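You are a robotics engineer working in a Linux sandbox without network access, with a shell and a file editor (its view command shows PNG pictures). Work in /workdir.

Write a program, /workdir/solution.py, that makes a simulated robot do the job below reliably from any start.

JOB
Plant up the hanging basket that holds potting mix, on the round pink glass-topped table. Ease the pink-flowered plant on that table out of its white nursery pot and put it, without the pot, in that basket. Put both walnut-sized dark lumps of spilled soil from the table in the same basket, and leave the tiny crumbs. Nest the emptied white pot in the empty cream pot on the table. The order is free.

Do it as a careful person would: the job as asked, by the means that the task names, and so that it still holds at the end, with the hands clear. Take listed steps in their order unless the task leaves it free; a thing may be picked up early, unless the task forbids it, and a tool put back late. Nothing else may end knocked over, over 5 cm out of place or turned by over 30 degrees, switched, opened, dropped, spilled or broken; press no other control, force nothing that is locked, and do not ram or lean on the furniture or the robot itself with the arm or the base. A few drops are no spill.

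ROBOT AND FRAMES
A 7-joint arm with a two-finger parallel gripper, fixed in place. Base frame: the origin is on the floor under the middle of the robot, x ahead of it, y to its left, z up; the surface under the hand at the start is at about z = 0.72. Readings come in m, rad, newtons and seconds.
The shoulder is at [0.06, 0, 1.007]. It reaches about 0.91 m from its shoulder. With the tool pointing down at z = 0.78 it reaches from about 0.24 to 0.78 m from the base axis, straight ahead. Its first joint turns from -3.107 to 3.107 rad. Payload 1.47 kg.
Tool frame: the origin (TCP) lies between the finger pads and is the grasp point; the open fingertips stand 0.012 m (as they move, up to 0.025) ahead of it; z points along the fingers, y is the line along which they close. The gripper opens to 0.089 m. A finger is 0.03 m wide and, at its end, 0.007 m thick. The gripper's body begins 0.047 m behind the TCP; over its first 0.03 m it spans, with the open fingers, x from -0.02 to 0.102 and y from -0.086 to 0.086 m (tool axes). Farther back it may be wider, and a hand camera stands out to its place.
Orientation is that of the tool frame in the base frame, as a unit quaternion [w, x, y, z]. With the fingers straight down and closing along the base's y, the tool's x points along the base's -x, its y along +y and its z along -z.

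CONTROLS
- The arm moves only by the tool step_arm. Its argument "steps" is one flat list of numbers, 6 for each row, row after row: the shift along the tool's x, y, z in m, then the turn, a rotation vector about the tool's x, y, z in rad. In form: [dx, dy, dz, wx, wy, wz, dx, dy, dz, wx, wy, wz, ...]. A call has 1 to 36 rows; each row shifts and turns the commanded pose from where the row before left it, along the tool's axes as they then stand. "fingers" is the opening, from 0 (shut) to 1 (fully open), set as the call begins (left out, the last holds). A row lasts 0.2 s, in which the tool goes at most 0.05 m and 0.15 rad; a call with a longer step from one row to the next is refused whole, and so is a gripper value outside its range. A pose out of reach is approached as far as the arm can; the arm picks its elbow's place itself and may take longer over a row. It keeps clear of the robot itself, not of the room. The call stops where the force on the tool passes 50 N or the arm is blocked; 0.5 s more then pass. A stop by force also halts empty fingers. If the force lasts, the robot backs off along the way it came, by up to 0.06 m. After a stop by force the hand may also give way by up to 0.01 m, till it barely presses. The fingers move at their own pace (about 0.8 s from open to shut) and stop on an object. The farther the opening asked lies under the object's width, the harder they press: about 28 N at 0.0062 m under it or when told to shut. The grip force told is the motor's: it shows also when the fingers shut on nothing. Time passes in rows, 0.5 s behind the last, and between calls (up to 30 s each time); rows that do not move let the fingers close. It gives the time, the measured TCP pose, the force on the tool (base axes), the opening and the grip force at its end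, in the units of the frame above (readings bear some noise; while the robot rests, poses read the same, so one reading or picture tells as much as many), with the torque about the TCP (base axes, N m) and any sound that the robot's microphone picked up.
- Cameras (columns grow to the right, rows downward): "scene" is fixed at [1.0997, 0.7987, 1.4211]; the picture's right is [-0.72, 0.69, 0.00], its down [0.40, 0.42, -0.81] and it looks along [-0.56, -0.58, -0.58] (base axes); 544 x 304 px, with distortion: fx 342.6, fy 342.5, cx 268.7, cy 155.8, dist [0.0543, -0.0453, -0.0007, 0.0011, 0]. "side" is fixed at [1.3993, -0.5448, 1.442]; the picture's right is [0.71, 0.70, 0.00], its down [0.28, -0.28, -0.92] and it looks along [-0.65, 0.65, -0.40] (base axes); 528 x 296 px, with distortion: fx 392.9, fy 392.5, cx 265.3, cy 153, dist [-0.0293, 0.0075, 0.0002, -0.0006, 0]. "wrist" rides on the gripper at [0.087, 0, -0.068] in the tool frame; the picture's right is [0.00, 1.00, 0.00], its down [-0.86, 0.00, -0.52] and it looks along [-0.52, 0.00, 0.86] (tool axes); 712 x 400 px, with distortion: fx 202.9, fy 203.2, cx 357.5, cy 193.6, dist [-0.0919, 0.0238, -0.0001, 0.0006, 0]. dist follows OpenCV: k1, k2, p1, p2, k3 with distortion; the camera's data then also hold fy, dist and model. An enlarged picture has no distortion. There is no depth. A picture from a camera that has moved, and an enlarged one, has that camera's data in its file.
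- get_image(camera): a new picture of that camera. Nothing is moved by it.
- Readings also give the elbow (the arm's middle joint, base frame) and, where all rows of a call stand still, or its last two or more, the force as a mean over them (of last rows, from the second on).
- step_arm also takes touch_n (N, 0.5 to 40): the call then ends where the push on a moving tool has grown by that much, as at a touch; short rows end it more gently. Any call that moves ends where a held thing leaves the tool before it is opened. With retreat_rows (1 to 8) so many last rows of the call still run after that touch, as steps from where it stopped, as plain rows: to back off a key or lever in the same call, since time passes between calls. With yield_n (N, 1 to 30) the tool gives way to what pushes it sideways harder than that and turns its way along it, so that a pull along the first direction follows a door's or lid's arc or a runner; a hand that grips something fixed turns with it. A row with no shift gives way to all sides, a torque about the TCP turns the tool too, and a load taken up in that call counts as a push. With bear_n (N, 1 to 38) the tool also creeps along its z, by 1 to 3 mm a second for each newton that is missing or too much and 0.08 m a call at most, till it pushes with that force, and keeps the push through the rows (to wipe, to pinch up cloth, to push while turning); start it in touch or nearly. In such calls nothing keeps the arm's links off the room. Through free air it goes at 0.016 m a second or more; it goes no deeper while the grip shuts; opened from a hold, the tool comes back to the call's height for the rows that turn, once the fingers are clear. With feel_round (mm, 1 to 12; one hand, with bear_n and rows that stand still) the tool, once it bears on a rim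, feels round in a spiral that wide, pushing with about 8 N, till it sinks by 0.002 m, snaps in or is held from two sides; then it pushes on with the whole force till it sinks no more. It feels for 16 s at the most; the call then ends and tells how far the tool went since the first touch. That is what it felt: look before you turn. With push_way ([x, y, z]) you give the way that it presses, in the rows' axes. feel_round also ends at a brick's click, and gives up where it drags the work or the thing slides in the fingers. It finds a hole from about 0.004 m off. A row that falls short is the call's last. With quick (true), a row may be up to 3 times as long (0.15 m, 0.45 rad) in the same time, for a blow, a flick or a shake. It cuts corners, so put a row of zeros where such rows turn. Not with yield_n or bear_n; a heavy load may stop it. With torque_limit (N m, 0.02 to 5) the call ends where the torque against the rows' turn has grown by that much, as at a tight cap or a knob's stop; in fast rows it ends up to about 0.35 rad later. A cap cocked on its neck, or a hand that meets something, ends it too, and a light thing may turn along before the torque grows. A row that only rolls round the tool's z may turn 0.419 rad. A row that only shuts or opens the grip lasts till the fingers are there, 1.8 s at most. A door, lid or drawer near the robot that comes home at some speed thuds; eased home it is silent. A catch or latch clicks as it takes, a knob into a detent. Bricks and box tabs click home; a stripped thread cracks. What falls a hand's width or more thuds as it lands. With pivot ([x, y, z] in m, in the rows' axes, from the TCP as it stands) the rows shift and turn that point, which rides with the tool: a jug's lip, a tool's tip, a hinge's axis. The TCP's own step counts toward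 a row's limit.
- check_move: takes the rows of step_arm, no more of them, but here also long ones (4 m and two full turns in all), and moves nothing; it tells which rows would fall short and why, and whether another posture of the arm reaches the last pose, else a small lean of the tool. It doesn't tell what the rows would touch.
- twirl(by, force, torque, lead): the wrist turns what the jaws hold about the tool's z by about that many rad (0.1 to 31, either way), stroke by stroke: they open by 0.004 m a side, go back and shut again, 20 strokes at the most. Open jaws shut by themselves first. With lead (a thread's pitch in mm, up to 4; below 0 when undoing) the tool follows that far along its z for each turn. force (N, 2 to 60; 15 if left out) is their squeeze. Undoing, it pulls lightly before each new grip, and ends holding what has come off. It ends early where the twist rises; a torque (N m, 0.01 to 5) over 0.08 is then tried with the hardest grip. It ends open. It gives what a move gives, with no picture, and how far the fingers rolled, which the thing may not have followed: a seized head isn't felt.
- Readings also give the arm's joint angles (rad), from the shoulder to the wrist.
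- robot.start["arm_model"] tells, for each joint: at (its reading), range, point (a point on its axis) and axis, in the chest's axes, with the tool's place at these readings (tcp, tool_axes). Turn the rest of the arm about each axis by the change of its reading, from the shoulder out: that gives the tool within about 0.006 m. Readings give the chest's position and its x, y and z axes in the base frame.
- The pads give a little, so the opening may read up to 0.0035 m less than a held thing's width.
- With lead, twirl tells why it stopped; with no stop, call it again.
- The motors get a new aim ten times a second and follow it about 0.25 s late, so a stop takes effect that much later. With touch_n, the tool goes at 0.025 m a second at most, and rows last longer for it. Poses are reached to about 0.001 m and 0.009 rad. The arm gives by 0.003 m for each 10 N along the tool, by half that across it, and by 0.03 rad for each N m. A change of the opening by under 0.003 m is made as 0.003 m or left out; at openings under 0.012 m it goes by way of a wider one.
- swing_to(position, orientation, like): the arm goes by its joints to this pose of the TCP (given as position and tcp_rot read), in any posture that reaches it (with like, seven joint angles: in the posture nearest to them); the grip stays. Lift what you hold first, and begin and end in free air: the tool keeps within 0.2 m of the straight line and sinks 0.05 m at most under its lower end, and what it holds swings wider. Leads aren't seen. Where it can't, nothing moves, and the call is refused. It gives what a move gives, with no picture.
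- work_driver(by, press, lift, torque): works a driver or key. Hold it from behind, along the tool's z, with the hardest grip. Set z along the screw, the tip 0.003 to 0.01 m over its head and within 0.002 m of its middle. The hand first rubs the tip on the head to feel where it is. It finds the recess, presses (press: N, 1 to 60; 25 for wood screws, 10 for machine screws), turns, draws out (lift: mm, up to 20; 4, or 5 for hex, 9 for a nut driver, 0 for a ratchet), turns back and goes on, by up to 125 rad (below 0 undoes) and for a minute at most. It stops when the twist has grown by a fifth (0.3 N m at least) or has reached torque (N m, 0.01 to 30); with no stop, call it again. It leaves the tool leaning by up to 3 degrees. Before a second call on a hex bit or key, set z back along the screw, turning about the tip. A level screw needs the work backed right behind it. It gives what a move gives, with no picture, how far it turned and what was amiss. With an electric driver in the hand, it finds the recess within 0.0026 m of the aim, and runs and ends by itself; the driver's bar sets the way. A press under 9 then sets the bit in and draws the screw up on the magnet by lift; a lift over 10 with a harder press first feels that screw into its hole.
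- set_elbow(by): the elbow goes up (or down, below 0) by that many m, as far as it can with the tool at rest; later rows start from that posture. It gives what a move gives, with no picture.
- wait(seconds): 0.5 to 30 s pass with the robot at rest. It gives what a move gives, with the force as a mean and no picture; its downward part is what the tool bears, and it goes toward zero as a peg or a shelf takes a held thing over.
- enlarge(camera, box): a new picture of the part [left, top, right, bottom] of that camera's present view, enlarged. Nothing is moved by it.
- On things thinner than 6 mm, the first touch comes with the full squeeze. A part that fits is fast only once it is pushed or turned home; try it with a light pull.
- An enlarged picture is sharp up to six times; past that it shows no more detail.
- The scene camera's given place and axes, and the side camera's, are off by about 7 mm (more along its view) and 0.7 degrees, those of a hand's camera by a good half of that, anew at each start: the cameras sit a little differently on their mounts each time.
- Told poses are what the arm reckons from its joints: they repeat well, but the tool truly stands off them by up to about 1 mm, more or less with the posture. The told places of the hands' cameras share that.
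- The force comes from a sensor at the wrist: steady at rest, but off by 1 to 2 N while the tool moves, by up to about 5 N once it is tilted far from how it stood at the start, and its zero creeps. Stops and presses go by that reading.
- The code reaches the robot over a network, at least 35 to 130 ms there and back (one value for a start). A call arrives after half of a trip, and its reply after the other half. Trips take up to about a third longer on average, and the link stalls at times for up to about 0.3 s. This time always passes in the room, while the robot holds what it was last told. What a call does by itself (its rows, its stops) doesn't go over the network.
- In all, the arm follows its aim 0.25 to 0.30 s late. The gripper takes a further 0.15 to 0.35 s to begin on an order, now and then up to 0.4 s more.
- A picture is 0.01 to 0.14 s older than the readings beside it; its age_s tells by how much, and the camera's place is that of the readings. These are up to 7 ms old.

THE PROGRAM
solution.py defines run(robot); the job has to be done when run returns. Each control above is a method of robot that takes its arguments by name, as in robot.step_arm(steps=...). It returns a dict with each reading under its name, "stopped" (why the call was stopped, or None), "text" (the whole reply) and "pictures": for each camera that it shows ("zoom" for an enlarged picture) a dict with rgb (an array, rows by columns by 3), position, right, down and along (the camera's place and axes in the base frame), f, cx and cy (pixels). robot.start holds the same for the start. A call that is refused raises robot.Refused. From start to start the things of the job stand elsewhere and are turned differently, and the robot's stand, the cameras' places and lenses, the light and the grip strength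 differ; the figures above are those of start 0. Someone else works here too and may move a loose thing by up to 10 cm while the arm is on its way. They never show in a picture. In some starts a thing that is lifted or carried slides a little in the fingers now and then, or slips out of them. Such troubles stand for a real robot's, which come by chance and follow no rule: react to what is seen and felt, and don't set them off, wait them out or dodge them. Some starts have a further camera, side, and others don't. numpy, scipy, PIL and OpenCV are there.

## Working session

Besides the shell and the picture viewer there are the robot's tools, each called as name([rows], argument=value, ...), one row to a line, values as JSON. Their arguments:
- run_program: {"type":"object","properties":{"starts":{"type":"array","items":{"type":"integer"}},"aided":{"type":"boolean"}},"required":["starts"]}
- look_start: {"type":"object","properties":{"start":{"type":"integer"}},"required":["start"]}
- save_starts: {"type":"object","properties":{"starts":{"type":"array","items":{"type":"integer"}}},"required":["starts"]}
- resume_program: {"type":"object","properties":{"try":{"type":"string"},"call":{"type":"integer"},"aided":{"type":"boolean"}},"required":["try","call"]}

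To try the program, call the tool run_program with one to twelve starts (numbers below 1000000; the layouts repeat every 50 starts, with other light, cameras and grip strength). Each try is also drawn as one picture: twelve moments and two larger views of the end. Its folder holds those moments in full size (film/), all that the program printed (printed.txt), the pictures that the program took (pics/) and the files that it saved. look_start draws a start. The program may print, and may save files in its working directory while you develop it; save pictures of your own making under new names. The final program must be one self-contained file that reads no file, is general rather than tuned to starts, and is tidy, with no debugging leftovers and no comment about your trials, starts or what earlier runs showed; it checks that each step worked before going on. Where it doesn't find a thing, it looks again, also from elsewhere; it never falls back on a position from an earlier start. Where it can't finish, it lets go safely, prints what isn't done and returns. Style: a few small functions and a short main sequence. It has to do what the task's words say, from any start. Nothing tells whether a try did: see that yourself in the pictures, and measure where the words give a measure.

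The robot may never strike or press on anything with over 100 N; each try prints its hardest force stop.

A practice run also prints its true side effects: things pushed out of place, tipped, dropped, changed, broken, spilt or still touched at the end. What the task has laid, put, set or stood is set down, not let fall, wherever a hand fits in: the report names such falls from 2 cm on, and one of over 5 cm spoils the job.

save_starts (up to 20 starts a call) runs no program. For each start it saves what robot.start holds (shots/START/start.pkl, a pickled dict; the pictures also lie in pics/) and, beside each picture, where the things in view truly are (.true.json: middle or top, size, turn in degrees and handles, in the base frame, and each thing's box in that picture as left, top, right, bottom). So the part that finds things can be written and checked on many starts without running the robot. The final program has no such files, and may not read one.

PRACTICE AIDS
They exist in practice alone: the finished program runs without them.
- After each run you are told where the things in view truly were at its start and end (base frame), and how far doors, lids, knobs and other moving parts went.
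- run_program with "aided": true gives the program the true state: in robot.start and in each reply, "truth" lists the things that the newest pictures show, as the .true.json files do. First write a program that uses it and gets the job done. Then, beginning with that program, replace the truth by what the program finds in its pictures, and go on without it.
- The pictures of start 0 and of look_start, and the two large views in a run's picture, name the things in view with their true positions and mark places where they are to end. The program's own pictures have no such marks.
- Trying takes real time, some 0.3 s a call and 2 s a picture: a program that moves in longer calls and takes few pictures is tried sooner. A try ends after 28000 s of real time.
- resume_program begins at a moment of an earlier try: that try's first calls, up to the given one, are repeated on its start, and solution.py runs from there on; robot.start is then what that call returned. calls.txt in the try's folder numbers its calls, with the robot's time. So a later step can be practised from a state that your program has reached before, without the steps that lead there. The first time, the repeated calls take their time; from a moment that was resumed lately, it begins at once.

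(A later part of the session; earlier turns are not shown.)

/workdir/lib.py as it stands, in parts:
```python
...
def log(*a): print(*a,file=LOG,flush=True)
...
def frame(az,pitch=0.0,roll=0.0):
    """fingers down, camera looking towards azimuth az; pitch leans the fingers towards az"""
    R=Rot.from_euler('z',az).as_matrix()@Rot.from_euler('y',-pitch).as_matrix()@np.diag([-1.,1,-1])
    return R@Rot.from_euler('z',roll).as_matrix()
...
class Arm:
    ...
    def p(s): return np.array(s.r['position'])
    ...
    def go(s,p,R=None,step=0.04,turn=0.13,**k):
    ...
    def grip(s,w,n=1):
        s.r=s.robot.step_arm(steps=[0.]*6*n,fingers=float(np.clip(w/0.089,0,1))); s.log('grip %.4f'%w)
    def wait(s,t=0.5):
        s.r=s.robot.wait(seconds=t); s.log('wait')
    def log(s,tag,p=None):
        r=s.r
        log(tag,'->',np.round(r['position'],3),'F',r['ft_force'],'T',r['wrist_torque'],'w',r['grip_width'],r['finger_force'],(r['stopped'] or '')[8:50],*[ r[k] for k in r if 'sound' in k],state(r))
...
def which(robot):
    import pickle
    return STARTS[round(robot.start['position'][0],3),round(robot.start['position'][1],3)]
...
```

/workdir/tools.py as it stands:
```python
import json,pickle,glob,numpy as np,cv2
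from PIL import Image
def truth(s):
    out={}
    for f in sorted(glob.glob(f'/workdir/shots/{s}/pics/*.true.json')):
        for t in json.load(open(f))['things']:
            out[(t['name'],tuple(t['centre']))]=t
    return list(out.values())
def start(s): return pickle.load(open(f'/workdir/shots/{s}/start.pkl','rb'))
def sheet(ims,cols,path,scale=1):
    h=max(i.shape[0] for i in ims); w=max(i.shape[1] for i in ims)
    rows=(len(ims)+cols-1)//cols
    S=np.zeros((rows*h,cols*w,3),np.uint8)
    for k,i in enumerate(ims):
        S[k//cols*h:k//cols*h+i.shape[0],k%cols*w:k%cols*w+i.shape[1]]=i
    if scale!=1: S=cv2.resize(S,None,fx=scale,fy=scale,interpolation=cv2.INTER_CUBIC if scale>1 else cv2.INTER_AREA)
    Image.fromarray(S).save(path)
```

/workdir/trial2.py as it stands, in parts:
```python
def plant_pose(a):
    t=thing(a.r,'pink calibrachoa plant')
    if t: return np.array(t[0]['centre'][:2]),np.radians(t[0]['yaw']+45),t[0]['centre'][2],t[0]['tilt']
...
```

View /workdir/runs/022_start32/film.png

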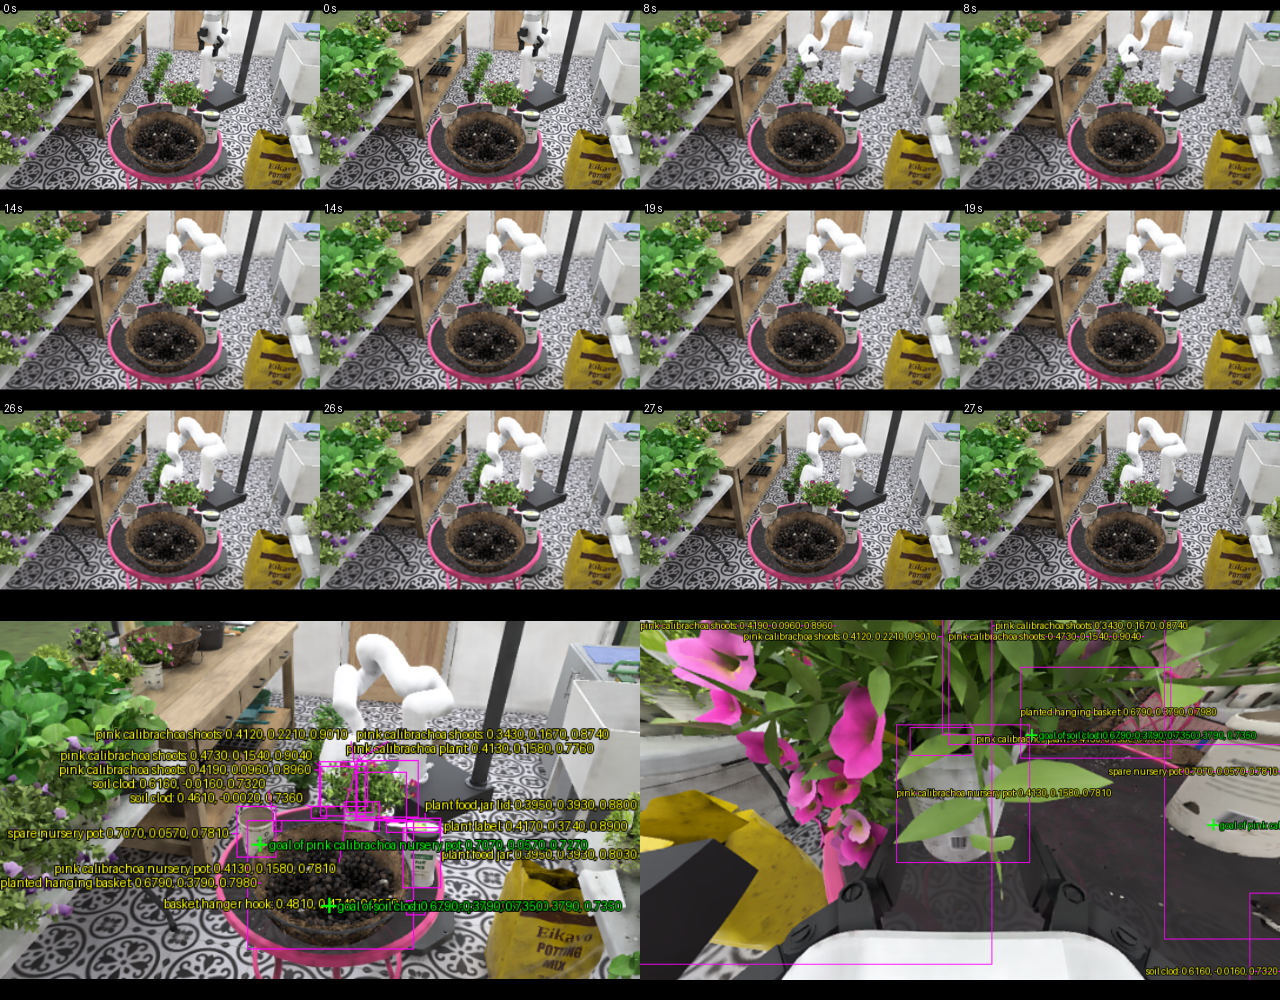

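```bash
cd /workdir; cat > e12.py <<'E'
def run(robot):
    a=Arm(robot)
    P=plant_pose(a)[0]; rad=np.radians
    a.go([0.42,-0.12,1.1],frame(rad(-90)))
    a.go([0.56,0.05,0.95],frame(rad(85),rad(80),np.pi))
    for b in (0,5,10,15,20,30):
        R=frame(rad(85),rad(90-b),np.pi)
        a.go([0.565,0.12,0.79],R); a.wait(); F0=a.F; T0=np.array(a.r['wrist_torque'])
        a.go([0.565,0.12,0.725],R,step=0.003,touch_n=6); a.wait()
        F=a.F-F0; T=np.array(a.r['wrist_torque'])-T0
        print(b,a.p,np.round(F,1),np.round(np.cross(F,T)/(F@F),3))
        if b==10: robot.enlarge(camera='side',box=[150,110,330,220])
        a.go([0.565,0.12,0.79],R)
E
cat lib.py trial2.py e12.py > solution.py
```

```text
(no output)
```

run_program(starts=[32], aided=true)

```text
start 32: the program ran to its end; ended at 51 s after 33 calls; force stops 0; side effects: none; picture: runs/023_start32/film.png
truly, at the start (base frame, m): pink calibrachoa plant middle [0.413, 0.158, 0.776], turned -45.0 degrees; planted hanging basket middle [0.679, 0.379, 0.798], turned -35.0 degrees; soil clod middle [0.461, -0.002, 0.736], turned 84.0 degrees; soil clod middle [0.616, -0.016, 0.732], turned -16.0 degrees; pink calibrachoa nursery pot middle [0.413, 0.158, 0.781], turned -165.0 degrees; spare nursery pot middle [0.707, 0.057, 0.781], turned -45.0 degrees; pink calibrachoa shoots middle [0.412, 0.221, 0.901], turned to 0.2 degrees (shut 0.0, open -50.0); plant label middle [0.417, 0.374, 0.89], turned 51.0 degrees; pink calibrachoa shoots middle [0.473, 0.154, 0.904], turned to 0.1 degrees (shut 0.0, open -50.0); pink calibrachoa shoots middle [0.343, 0.167, 0.874], turned to 0.2 degrees (shut 0.0, open -50.0); plant food jar lid middle [0.395, 0.393, 0.88], turned -39.0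 degrees; pink calibrachoa shoots middle [0.419, 0.096, 0.896], turned to 0.1 degrees (shut 0.0, open -50.0); plant food jar middle [0.395, 0.393, 0.803], turned -39.0 degrees
truly, at the end (base frame, m): pink calibrachoa plant middle [0.413, 0.158, 0.776], turned -45.0 degrees; planted hanging basket middle [0.679, 0.379, 0.798], turned -35.0 degrees; soil clod middle [0.461, -0.002, 0.736], turned 84.0 degrees; soil clod middle [0.616, -0.016, 0.732], turned -16.0 degrees; pink calibrachoa nursery pot middle [0.413, 0.158, 0.781], turned -165.0 degrees; spare nursery pot middle [0.707, 0.057, 0.781], turned -45.0 degrees; pink calibrachoa shoots middle [0.473, 0.154, 0.904], turned to 0.2 degrees (shut 0.0, open -50.0); pink calibrachoa shoots middle [0.419, 0.096, 0.895], turned to 0.4 degrees (shut 0.0, open -50.0); pink calibrachoa shoots middle [0.411, 0.221, 0.901], turned to 0.2 degrees (shut 0.0, open -50.0); pink calibrachoa shoots middle [0.343, 0.167, 0.874], turned to 0.2 degrees (shut 0.0, open -50.0); basket hanger cord middle [0.498, 0.392, 0.723]; soil crumb middle [0.339, 0.305, 0.724], turned -45.0 degrees; plant label middle [0.417, 0.374, 0.89], turned 51.0 degrees; plant food jar middle [0.395, 0.393, 0.803], turned -39.0 degrees; plant food jar lid middle [0.395, 0.393, 0.88], turned -39.0 degrees; basket hanger hook middle [0.481, 0.474, 0.723], turned 15.0 degrees
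truly, parts that move: pink calibrachoa shoots turns from 0 (shut) to -50 (open) degrees: 0.2 at the start, 0.2 to 0.2 on the way, 0.2 at the end; pink calibrachoa shoots turns from 0 (shut) to -50 (open) degrees: 0.1 at the start, 0.1 to 0.2 on the way, 0.2 at the end; pink calibrachoa shoots turns from 0 (shut) to -50 (open) degrees: 0.2 at the start, 0.2 to 0.2 on the way, 0.2 at the end; pink calibrachoa shoots turns from 0 (shut) to -50 (open) degrees: 0.1 at the start, 0.1 to 0.4 on the way, 0.4 at the end
0 [0.5648 0.1206 0.7747] [ 0.2 -0.1  1.5] [-0.001 -0.094 -0.006]
5 [0.5656 0.1193 0.7678] [-0.3 -0.3  0.1] [ 0.032 -0.026  0.016]
10 [0.565  0.1197 0.7598] [-0.3  0.1  0. ] [-0.03 -0.09  0.04]
15 [0.5656 0.12   0.7518] [-0.6 -0.2  1.3] [-0.013 -0.098 -0.021]
20 [0.5654 0.1192 0.7437] [ 0.5 -0.1 -0.1] [-0.022 -0.119  0.007]
30 [0.5658 0.1195 0.739 ] [-0.3 -0.3  1. ] [ 0.003 -0.037 -0.01 ]
```

```bash
cd /workdir
cat > e13.py <<'E'
def run(robot):
    a=Arm(robot)
    P=plant_pose(a)[0]; rad=np.radians
    a.go([0.42,-0.12,1.1],frame(rad(-90)))
    b=15; h=0.755
    az=rad(70); R=frame(az,rad(90-b),np.pi); u=np.array([np.cos(az),np.sin(az),0]); p=np.r_[P,h]
    a.go(p-0.17*u+[0,0,0.2],R)
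    a.go(p-0.13*u+[0,0,0.02],R)
    a.go(p-0.11*u,R,step=0.01)
    robot.get_image(camera='wrist'); robot.enlarge(camera='side',box=[170,110,310,200])
    for s in (0.07,0.05,0.04,0.03,0.02,0.01,0.0,-0.005): a.go(p-s*u,R,step=0.005)
    robot.get_image(camera='wrist'); robot.enlarge(camera='side',box=[170,110,310,200])
    a.grip(0.082,1); a.wait(); a.grip(0.076,1); a.wait()
    a.go(a.p+[0,0,0.03],R,step=0.01); a.wait()
    robot.get_image(camera='wrist'); robot.enlarge(camera='side',box=[170,110,310,200])
E
cat lib.py trial2.py e13.py > solution.py
```

```text
(no output)
```

run_program(starts=[32], aided=true)

```text
start 32: the program ran to its end; ended at 27 s after 24 calls; force stops 0; side effects: pink main shoots1 is still touched; picture: runs/024_start32/film.png
truly, at the start (base frame, m): pink calibrachoa plant middle [0.413, 0.158, 0.776], turned -45.0 degrees; planted hanging basket middle [0.679, 0.379, 0.798], turned -35.0 degrees; soil clod middle [0.461, -0.002, 0.736], turned 84.0 degrees; soil clod middle [0.616, -0.016, 0.732], turned -16.0 degrees; pink calibrachoa nursery pot middle [0.413, 0.158, 0.781], turned -165.0 degrees; spare nursery pot middle [0.707, 0.057, 0.781], turned -45.0 degrees; pink calibrachoa shoots middle [0.412, 0.221, 0.901], turned to 0.2 degrees (shut 0.0, open -50.0); plant label middle [0.417, 0.374, 0.89], turned 51.0 degrees; pink calibrachoa shoots middle [0.473, 0.154, 0.904], turned to 0.1 degrees (shut 0.0, open -50.0); pink calibrachoa shoots middle [0.343, 0.167, 0.874], turned to 0.2 degrees (shut 0.0, open -50.0); plant food jar lid middle [0.395, 0.393, 0.88], turned -39.0 degrees; pink calibrachoa shoots middle [0.419, 0.096, 0.896], turned to 0.1 degrees (shut 0.0, open -50.0); plant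 food jar middle [0.395, 0.393, 0.803], turned -39.0 degrees
truly, at the end (base frame, m): pink calibrachoa plant middle [0.427, 0.242, 0.776], turned -35.0 degrees; planted hanging basket middle [0.679, 0.389, 0.798], turned -40.0 degrees; soil clod middle [0.461, -0.002, 0.736], turned 84.0 degrees; soil clod middle [0.616, -0.016, 0.732], turned -16.0 degrees; pink calibrachoa nursery pot middle [0.426, 0.24, 0.781], turned -157.0 degrees; spare nursery pot middle [0.707, 0.057, 0.781], turned -45.0 degrees; soil crumb middle [0.378, 0.22, 0.725], turned -45.0 degrees; pink calibrachoa shoots middle [0.444, 0.182, 0.895], turned to 0.8 degrees (shut 0.0, open -50.0); soil crumb middle [0.322, 0.209, 0.724], turned -45.0 degrees; pink calibrachoa shoots middle [0.359, 0.239, 0.877], turned to -3.2 degrees (shut 0.0, open -50.0); pink calibrachoa shoots middle [0.48, 0.248, 0.908], turned to -5.3 degrees (shut 0.0, open -50.0); soil crumb middle [0.339, 0.305, 0.724], turned -45.0 degrees; pink calibrachoa shoots middle [0.416, 0.301, 0.904], turned to -2.6 degrees (shut 0.0, open -50.0); plant food jar middle [0.392, 0.406, 0.803], turned -44.0 degrees; basket hanger cord middle [0.498, 0.392, 0.723]; plant label middle [0.413, 0.385, 0.89], turned 46.0 degrees
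truly, parts that move: pink calibrachoa shoots turns from 0 (shut) to -50 (open) degrees: 0.2 at the start, 0.2 to 0.2 on the way, 0.2 at the end; pink calibrachoa shoots turns from 0 (shut) to -50 (open) degrees: 0.1 at the start, 0.1 to 0.1 on the way, 0.1 at the end; pink calibrachoa shoots turns from 0 (shut) to -50 (open) degrees: 0.2 at the start, 0.2 to 0.2 on the way, 0.2 at the end; pink calibrachoa shoots turns from 0 (shut) to -50 (open) degrees: 0.1 at the start, 0.1 to 0.1 on the way, 0.1 at the end; pink calibrachoa shoots turns from 0 (shut) to -50 (open) degrees: 0.3 at the start, 0.3 to 0.3 on the way, 0.3 at the end; pink calibrachoa shoots turns from 0 (shut) to -50 (open) degrees: 0.5 at the start, 0.5 to 0.5 on the way, 0.5 at the end; pink calibrachoa shoots turns from 0 (shut) to -50 (open) degrees: 0.3 at the start, 0.3 to 0.3 on the way, 0.3 at the end; pink calibrachoa shoots turns from 0 (shut) to -50 (open) degrees: 0.1 at the start, 0.1 to 0.1 on the way, 0.1 at the end
```

```bash
cd /workdir; cut -c1-230 runs/024_start32/log.txt; cat > pics.py <<'E'
import sys
from tools import *
d=sys.argv[1]; pat=sys.argv[2] if len(sys.argv)>2 else '*'; cols=int(sys.argv[3]) if len(sys.argv)>3 else 2; sc=float(sys.argv[4]) if len(sys.argv)>4 else 1
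fs=[f for f in sorted(glob.glob(f'/workdir/runs/{d}/pics/{pat}.png')) if '/000_' not in f]
print([f.split('/')[-1] for f in fs])
sheet([np.array(Image.open(f).convert('RGB')) for f in fs],cols,'/workdir/v/p.png',sc)
E
python3 pics.py 024_start32
```

```text
go -> [ 0.42  -0.121  1.1  ] F [0.2, 0.2, 0.1] T [-0.03, 0.01, -0.01] w 0.0887 0.1  | pl [0.413, 0.158, 0.776] y-45 t0 pot [0.413, 0.158, 0.781] t0 sh 0.1 0.2 0.2 0.1
go -> [ 0.354 -0.002  0.955] F [0.3, 0.0, 0.3] T [-0.04, 0.03, 0.04] w 0.0887 0.1  | pl [0.413, 0.158, 0.776] y-45 t0 pot [0.413, 0.158, 0.781] t0 sh 0.1 0.2 0.2 0.1
go -> [0.368 0.036 0.774] F [0.2, 0.3, 0.2] T [-0.03, 0.04, 0.02] w 0.0887 0.2  | pl [0.413, 0.158, 0.776] y-45 t0 pot [0.413, 0.158, 0.781] t0 sh 0.1 0.2 0.2 0.1
go -> [0.376 0.055 0.755] F [0.4, 0.3, -0.1] T [0.0, 0.02, 0.06] w 0.0887 0.0  | pl [0.413, 0.158, 0.776] y-45 t0 pot [0.413, 0.158, 0.781] t0 sh 0.1 0.2 0.2 0.1
go -> [0.389 0.092 0.756] F [0.4, 0.2, 0.3] T [-0.03, 0.03, 0.04] w 0.0887 0.1  | pl [0.421, 0.183, 0.776] y-42 t0 pot [0.42, 0.181, 0.781] t0 sh 0.3 0.1 0.5 0.3
go -> [0.396 0.11  0.755] F [0.0, -0.1, 0.5] T [-0.02, 0.0, 0.02] w 0.0887 0.0  | pl [0.422, 0.186, 0.776] y-42 t0 pot [0.421, 0.185, 0.781] t0 sh 0.3 0.1 0.5 0.3
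go -> [0.399 0.121 0.755] F [-0.2, 0.2, 1.7] T [-0.02, 0.05, -0.06] w 0.0887 0.0  | pl [0.426, 0.196, 0.776] y-42 t0 pot [0.424, 0.195, 0.781] t0 sh 0.3 0.1 0.5 0.7
go -> [0.403 0.128 0.755] F [-0.1, -1.1, 0.6] T [0.09, -0.01, 0.02] w 0.0887 0.1  | pl [0.428, 0.205, 0.776] y-42 t0 pot [0.427, 0.203, 0.781] t0 sh 0.3 0.1 0.5 0.6
go -> [0.406 0.14  0.755] F [0.1, -0.4, 0.3] T [0.04, 0.01, 0.04] w 0.0887 0.0  | pl [0.431, 0.217, 0.776] y-41 t0 pot [0.429, 0.215, 0.781] t0 sh 0.3 0.1 0.5 1.0
go -> [0.409 0.145 0.757] F [-4.2, -7.3, 2.7] T [0.75, -0.44, -0.1] w 0.0887 0.1  | pl [0.431, 0.218, 0.776] y-42 t0 pot [0.43, 0.216, 0.781] t0 sh 0.1 -0.2 0.5 0.3
go -> [0.414 0.161 0.753] F [0.1, -1.0, 0.6] T [0.13, 0.01, 0.02] w 0.0887 0.0  | pl [0.427, 0.242, 0.776] y-35 t0 pot [0.426, 0.24, 0.781] t0 sh -5.3 -2.6 0.5 1.5
go -> [0.414 0.163 0.754] F [0.1, -0.8, 0.5] T [0.09, -0.01, 0.06] w 0.0887 0.0  | pl [0.428, 0.242, 0.776] y-35 t0 pot [0.426, 0.24, 0.781] t0 sh -5.4 -2.6 0.5 1.1
grip 0.0820 -> [0.414 0.163 0.754] F [0.2, -0.1, 0.3] T [0.0, 0.01, 0.02] w 0.0819 0.0  | pl [0.428, 0.242, 0.776] y-35 t0 pot [0.426, 0.24, 0.781] t0 sh -5.4 -2.6 0.5 1.0
wait -> [0.414 0.162 0.754] F [0.2, -0.1, 0.2] T [0.02, 0.01, 0.02] w 0.0819 0.0  | pl [0.428, 0.242, 0.776] y-35 t0 pot [0.426, 0.24, 0.781] t0 sh -5.3 -2.6 0.5 1.0
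grip 0.0760 -> [0.414 0.162 0.754] F [0.3, 0.1, 0.1] T [-0.01, 0.01, 0.03] w 0.076 0.0  | pl [0.428, 0.242, 0.776] y-35 t0 pot [0.426, 0.24, 0.781] t0 sh -5.3 -2.6 0.5 1.0
wait -> [0.414 0.162 0.754] F [0.3, 0.0, 0.1] T [-0.01, 0.02, 0.04] w 0.076 0.0  | pl [0.428, 0.242, 0.776] y-35 t0 pot [0.426, 0.24, 0.781] t0 sh -5.3 -2.6 0.5 1.0
go -> [0.414 0.162 0.785] F [0.8, 0.1, 0.0] T [0.0, 0.02, 0.06] w 0.076 0.0  | pl [0.428, 0.242, 0.776] y-35 t0 pot [0.426, 0.24, 0.781] t0 sh -5.3 -2.6 -3.4 0.8
wait -> [0.414 0.162 0.784] F [0.6, 0.0, 0.0] T [-0.01, 0.03, 0.06] w 0.076 0.1  | pl [0.427, 0.242, 0.776] y-35 t0 pot [0.426, 0.24, 0.781] t0 sh -5.3 -2.6 -3.2 0.8
['006_wrist.png', '007_zoom.png', '018_wrist.png', '019_zoom.png', '027_wrist.png', '028_zoom.png']
```

View /workdir/v/p.png

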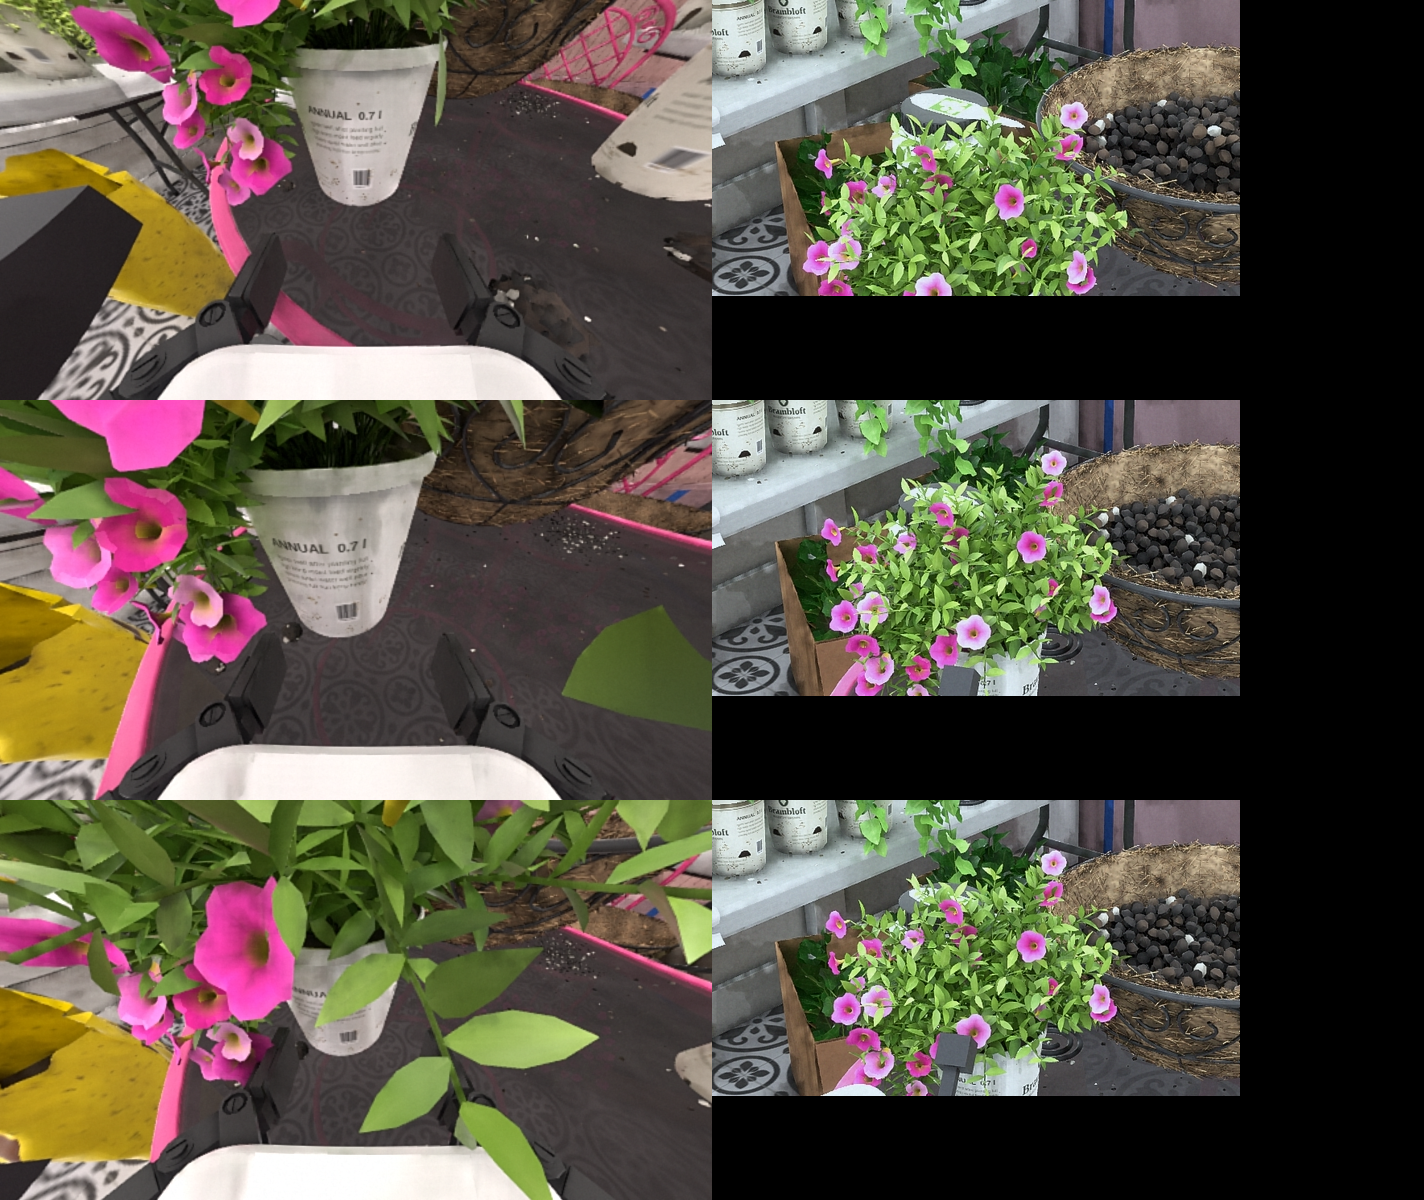

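```bash
cd /workdir
cat > e14.py <<'E'
rad=np.radians
def side(a,az,b,h,send,roll=-60):
    P=plant_pose(a)[0]
    az=rad(az); R=frame(az,rad(90-b),np.pi); Rr=frame(az,rad(90-b),np.pi+rad(roll)); u=np.array([np.cos(az),np.sin(az),0]); p=np.r_[P,0.72+h]
    log('SIDE',np.degrees(az),b,h)
    a.go(p-0.17*u+[0,0,0.1],R,fingers=0.0)
    a.go(p-0.15*u+[0,0,0.03],Rr); log(np.round(Rr[:,0],2))
    a.go(p-0.075*u+[0,0,0.005],Rr,step=0.02)
    a.go(p-0.075*u,R,turn=0.08)
    a.grip(0.089,1)
    for s in np.arange(0.06,send-0.001,-0.01): a.go(p-s*u,R,step=0.004)
    return P,u,R
def run(robot):
    a=Arm(robot); k=which(robot)
    a.go([0.42,-0.12,1.1],frame(rad(-90)))
    a.go([0.35,-0.05,1.0],frame(rad(70),rad(75),np.pi))
    P,u,R=side(a,70 if k==32 else 55,18,0.03,0.0)
    robot.get_image(camera='wrist'); robot.enlarge(camera='side',box=[170,140,310,230] if k==32 else [200,100,340,190])
    a.grip(0.082,1); a.wait(); a.grip(0.076,1); a.wait()
    a.go(a.p+[0,0,0.03],R,step=0.01); a.wait()
    robot.get_image(camera='wrist'); robot.enlarge(camera='side',box=[170,140,310,230] if k==32 else [200,100,340,190])
E
cat lib.py trial2.py e14.py > solution.py
```

```text
(no output)
```

run_program(starts=[32], aided=true)

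```text
start 32: the program ran to its end; ended at 42 s after 25 calls; force stops 0; side effects: pink main shoots1 is still touched; picture: runs/025_start32/film.png
truly, at the start (base frame, m): pink calibrachoa plant middle [0.413, 0.158, 0.776], turned -45.0 degrees; planted hanging basket middle [0.679, 0.379, 0.798], turned -35.0 degrees; soil clod middle [0.461, -0.002, 0.736], turned 84.0 degrees; soil clod middle [0.616, -0.016, 0.732], turned -16.0 degrees; pink calibrachoa nursery pot middle [0.413, 0.158, 0.781], turned -165.0 degrees; spare nursery pot middle [0.707, 0.057, 0.781], turned -45.0 degrees; pink calibrachoa shoots middle [0.412, 0.221, 0.901], turned to 0.2 degrees (shut 0.0, open -50.0); plant label middle [0.417, 0.374, 0.89], turned 51.0 degrees; pink calibrachoa shoots middle [0.473, 0.154, 0.904], turned to 0.1 degrees (shut 0.0, open -50.0); pink calibrachoa shoots middle [0.343, 0.167, 0.874], turned to 0.2 degrees (shut 0.0, open -50.0); plant food jar lid middle [0.395, 0.393, 0.88], turned -39.0 degrees; pink calibrachoa shoots middle [0.419, 0.096, 0.896], turned to 0.1 degrees (shut 0.0, open -50.0); plant food jar middle [0.395, 0.393, 0.803], turned -39.0 degrees
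truly, at the end (base frame, m): pink calibrachoa plant middle [0.452, 0.199, 0.776], turned -42.0 degrees; planted hanging basket middle [0.679, 0.379, 0.798], turned -35.0 degrees; soil clod middle [0.461, -0.002, 0.736], turned 84.0 degrees; soil clod middle [0.616, -0.016, 0.732], turned -16.0 degrees; pink calibrachoa nursery pot middle [0.451, 0.201, 0.781], turned -166.0 degrees; spare nursery pot middle [0.707, 0.057, 0.781], turned -45.0 degrees; soil crumb middle [0.382, 0.219, 0.725], turned -45.0 degrees; soil crumb middle [0.326, 0.242, 0.724], turned -45.0 degrees; pink calibrachoa shoots middle [0.382, 0.204, 0.875], turned to -0.7 degrees (shut 0.0, open -50.0); soil crumb middle [0.336, 0.272, 0.725], turned -45.0 degrees; pink calibrachoa shoots middle [0.461, 0.139, 0.896], turned to -0.3 degrees (shut 0.0, open -50.0); pink calibrachoa shoots middle [0.447, 0.263, 0.901], turned to 0.6 degrees (shut 0.0, open -50.0); pink calibrachoa shoots middle [0.511, 0.199, 0.905], turned to -0.8 degrees (shut 0.0, open -50.0); plant food jar middle [0.395, 0.393, 0.803], turned -39.0 degrees; plant label middle [0.417, 0.374, 0.89], turned 51.0 degrees; plant food jar lid middle [0.395, 0.393, 0.88], turned -39.0 degrees
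truly, parts that move: pink calibrachoa shoots turns from 0 (shut) to -50 (open) degrees: 0.2 at the start, 0.2 to 0.2 on the way, 0.2 at the end; pink calibrachoa shoots turns from 0 (shut) to -50 (open) degrees: 0.1 at the start, 0.1 to 0.1 on the way, 0.1 at the end; pink calibrachoa shoots turns from 0 (shut) to -50 (open) degrees: 0.2 at the start, 0.2 to 0.2 on the way, 0.2 at the end; pink calibrachoa shoots turns from 0 (shut) to -50 (open) degrees: 0.1 at the start, 0.1 to 0.1 on the way, 0.1 at the end; pink calibrachoa shoots turns from 0 (shut) to -50 (open) degrees: 0.2 at the start, 0.2 to 0.2 on the way, 0.2 at the end; pink calibrachoa shoots turns from 0 (shut) to -50 (open) degrees: -3 at the start, -3 to -0.4 on the way, -0.4 at the end; pink calibrachoa shoots turns from 0 (shut) to -50 (open) degrees: 0.1 at the start, 0.1 to 0.1 on the way, 0.1 at the end; pink calibrachoa shoots turns from 0 (shut) to -50 (open) degrees: 0.2 at the start, 0.2 to 0.2 on the way, 0.2 at the end
```

```bash
cd /workdir; cut -c1-230 runs/025_start32/log.txt; python3 pics.py 025_start32 '*' 2 0.8
```

```text
go -> [ 0.42  -0.121  1.1  ] F [0.2, 0.2, 0.1] T [-0.03, 0.01, -0.01] w 0.0887 0.1  | pl [0.413, 0.158, 0.776] y-45 t0 pot [0.413, 0.158, 0.781] t0 sh 0.1 0.2 0.2 0.1
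go -> [ 0.349 -0.05   1.   ] F [0.3, 0.4, 0.3] T [-0.05, 0.03, 0.04] w 0.0887 0.1  | pl [0.413, 0.158, 0.776] y-45 t0 pot [0.413, 0.158, 0.781] t0 sh 0.1 0.2 0.2 0.1
SIDE 70.0 18 0.03
go -> [ 0.354 -0.001  0.85 ] F [0.4, 0.3, 0.3] T [-0.06, 0.04, 0.05] w 0.0 21.9  | pl [0.413, 0.158, 0.776] y-45 t0 pot [0.413, 0.158, 0.781] t0 sh 0.1 0.2 0.2 0.1
go -> [0.362 0.017 0.78 ] F [0.0, 0.1, -0.2] T [0.02, 0.0, -0.01] w 0.0 22.7  | pl [0.413, 0.158, 0.776] y-45 t0 pot [0.413, 0.158, 0.781] t0 sh 0.1 0.2 0.2 0.1
[-0.76  0.44  0.48]
go -> [0.387 0.088 0.755] F [0.4, 0.2, 0.6] T [-0.07, 0.05, 0.04] w 0.0 22.5  | pl [0.413, 0.158, 0.776] y-45 t0 pot [0.413, 0.158, 0.781] t0 sh 0.1 0.2 0.2 0.1
go -> [0.388 0.087 0.751] F [0.2, 0.0, -0.3] T [0.04, 0.0, 0.03] w 0.0 23.0  | pl [0.415, 0.156, 0.776] y-39 t0 pot [0.413, 0.158, 0.781] t0 sh 0.1 0.2 0.2 -3.0
   SHORT 0.001 0.117 [2.63, -0.499, -3.049, 2.611, 1.48, 1.215, 3.063] time_s: 22.6 position: [0.3877, 0.0867, 0.7512] tcp_rot: [-0.306, 0.636, 0.501, 0.501] ft_force: [0.2, 0.0, -0.3] wrist_torque: [0.04, 0.0, 0.03] grip_width: 0
grip 0.0890 -> [0.388 0.087 0.751] F [0.2, 0.2, -0.4] T [0.04, -0.01, 0.03] w 0.0887 0.1  | pl [0.415, 0.156, 0.776] y-39 t0 pot [0.413, 0.158, 0.781] t0 sh 0.1 0.2 0.2 -2.7
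go -> [0.387 0.087 0.751] F [0.3, 0.1, -0.3] T [0.03, 0.0, 0.06] w 0.0887 0.1  | pl [0.415, 0.156, 0.776] y-39 t0 pot [0.413, 0.158, 0.781] t0 sh 0.1 0.2 0.2 -1.8
   SHORT 0.015 0.117 [2.628, -0.499, -3.047, 2.615, 1.482, 1.213, 3.06] time_s: 25.4 position: [0.3869, 0.0873, 0.7512] tcp_rot: [-0.307, 0.635, 0.501, 0.501] ft_force: [0.3, 0.1, -0.3] wrist_torque: [0.03, 0.0, 0.06] grip_width: 
go -> [0.388 0.091 0.749] F [0.4, 0.0, -0.3] T [0.04, 0.0, 0.05] w 0.0887 0.2  | pl [0.415, 0.156, 0.776] y-38 t0 pot [0.414, 0.157, 0.781] t0 sh 0.1 0.2 0.2 -1.4
   SHORT 0.022 0.099 [2.627, -0.51, -3.035, 2.613, 1.497, 1.211, 3.065] time_s: 26.4 position: [0.3877, 0.0911, 0.7492] tcp_rot: [-0.311, 0.639, 0.493, 0.501] ft_force: [0.4, 0.0, -0.3] wrist_torque: [0.04, 0.0, 0.05] grip_width: 
go -> [0.386 0.092 0.749] F [0.4, -0.1, -0.2] T [0.04, 0.02, 0.04] w 0.0887 0.0  | pl [0.415, 0.156, 0.776] y-38 t0 pot [0.414, 0.157, 0.781] t0 sh 0.1 0.2 0.2 -0.4
   SHORT 0.032 0.098 [2.656, -0.508, -3.061, 2.616, 1.504, 1.223, 3.063] time_s: 27.2 position: [0.3864, 0.0916, 0.7491] tcp_rot: [-0.311, 0.64, 0.493, 0.5] ft_force: [0.4, -0.1, -0.2] wrist_torque: [0.04, 0.02, 0.04] grip_width: 
go -> [0.385 0.106 0.749] F [-2.0, -5.3, 9.4] T [-0.96, 0.4, 0.06] w 0.0887 0.0  | pl [0.416, 0.156, 0.776] y-37 t0 pot [0.415, 0.157, 0.781] t0 sh 0.2 0.2 -0.5 -2.3
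   SHORT 0.03 0.077 [2.712, -0.48, -3.056, 2.649, 1.583, 1.196, 3.077] time_s: 29.6 position: [0.385, 0.106, 0.7486] tcp_rot: [-0.309, 0.654, 0.487, 0.49] ft_force: [-2.0, -5.3, 9.4] wrist_torque: [-0.96, 0.4, 0.06] grip_width: 0.
go -> [0.401 0.135 0.749] F [-3.1, -3.3, 8.2] T [-0.79, 0.5, -0.08] w 0.0887 0.1  | pl [0.442, 0.181, 0.776] y-41 t0 pot [0.44, 0.182, 0.781] t0 sh 0.2 0.2 -2.0 -0.2
   SHORT 0.007 0.047 [2.257, -0.625, -2.546, 2.616, 1.573, 0.935, 3.084] time_s: 32.2 position: [0.4006, 0.1346, 0.749] tcp_rot: [-0.323, 0.655, 0.468, 0.498] ft_force: [-3.1, -3.3, 8.2] wrist_torque: [-0.79, 0.5, -0.08] grip_widt
go -> [0.408 0.146 0.75 ] F [-1.1, -2.1, 6.0] T [-0.57, 0.36, 0.01] w 0.0887 0.1  | pl [0.45, 0.191, 0.776] y-42 t0 pot [0.448, 0.191, 0.781] t0 sh 0.3 0.2 -2.2 -0.2
   SHORT 0.003 0.051 [2.164, -0.698, -2.426, 2.599, 1.573, 0.843, 3.072] time_s: 33.8 position: [0.4081, 0.1455, 0.7502] tcp_rot: [-0.324, 0.653, 0.467, 0.501] ft_force: [-1.1, -2.1, 6.0] wrist_torque: [-0.57, 0.36, 0.01] grip_wid
go -> [0.41  0.151 0.749] F [-1.4, -4.4, 7.2] T [-0.69, 0.37, 0.08] w 0.0887 0.0  | pl [0.451, 0.192, 0.776] y-41 t0 pot [0.449, 0.193, 0.781] t0 sh 0.3 0.2 -3.1 -1.4
   SHORT 0.007 0.04 [2.089, -0.761, -2.335, 2.595, 1.571, 0.745, 3.07] time_s: 35.2 position: [0.4099, 0.1513, 0.7487] tcp_rot: [-0.324, 0.658, 0.465, 0.496] ft_force: [-1.4, -4.4, 7.2] wrist_torque: [-0.69, 0.37, 0.08] grip_width
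grip 0.0820 -> [0.41  0.152 0.749] F [-0.8, -3.6, 6.6] T [-0.65, 0.37, 0.14] w 0.0819 0.2  | pl [0.453, 0.197, 0.776] y-41 t0 pot [0.451, 0.198, 0.781] t0 sh 0.4 0.3 -2.2 -0.2
wait -> [0.41  0.152 0.749] F [-0.8, -3.6, 6.3] T [-0.62, 0.36, 0.12] w 0.0819 0.0  | pl [0.453, 0.197, 0.776] y-41 t0 pot [0.451, 0.198, 0.781] t0 sh 0.4 0.3 -2.2 -0.2
grip 0.0760 -> [0.41  0.153 0.749] F [-0.2, -2.1, 6.7] T [-0.6, 0.22, 0.07] w 0.076 0.3  | pl [0.452, 0.199, 0.776] y-41 t0 pot [0.451, 0.201, 0.781] t0 sh -0.3 0.6 -0.5 -0.5
wait -> [0.41  0.153 0.749] F [-0.1, -1.7, 5.4] T [-0.48, 0.23, 0.06] w 0.076 0.4  | pl [0.452, 0.199, 0.776] y-41 t0 pot [0.451, 0.201, 0.781] t0 sh -0.5 0.6 -0.4 -0.6
go -> [0.41  0.154 0.75 ] F [-0.7, -0.9, 1.5] T [-0.17, 0.1, 0.03] w 0.076 0.5  | pl [0.452, 0.199, 0.776] y-42 t0 pot [0.451, 0.201, 0.781] t0 sh -0.7 0.6 -0.7 -0.4
   SHORT 0.029 0.05 [2.058, -0.796, -2.309, 2.594, 1.562, 0.724, 3.061] time_s: 40.8 position: [0.4103, 0.1539, 0.7501] tcp_rot: [-0.326, 0.655, 0.461, 0.502] ft_force: [-0.7, -0.9, 1.5] wrist_torque: [-0.17, 0.1, 0.03] grip_width
wait -> [0.41  0.154 0.75 ] F [-0.6, -0.3, 1.4] T [-0.13, 0.09, 0.01] w 0.076 0.6  | pl [0.452, 0.199, 0.776] y-42 t0 pot [0.451, 0.201, 0.781] t0 sh -0.8 0.6 -0.7 -0.4
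['021_wrist.png', '022_zoom.png', '030_wrist.png', '031_zoom.png']
```

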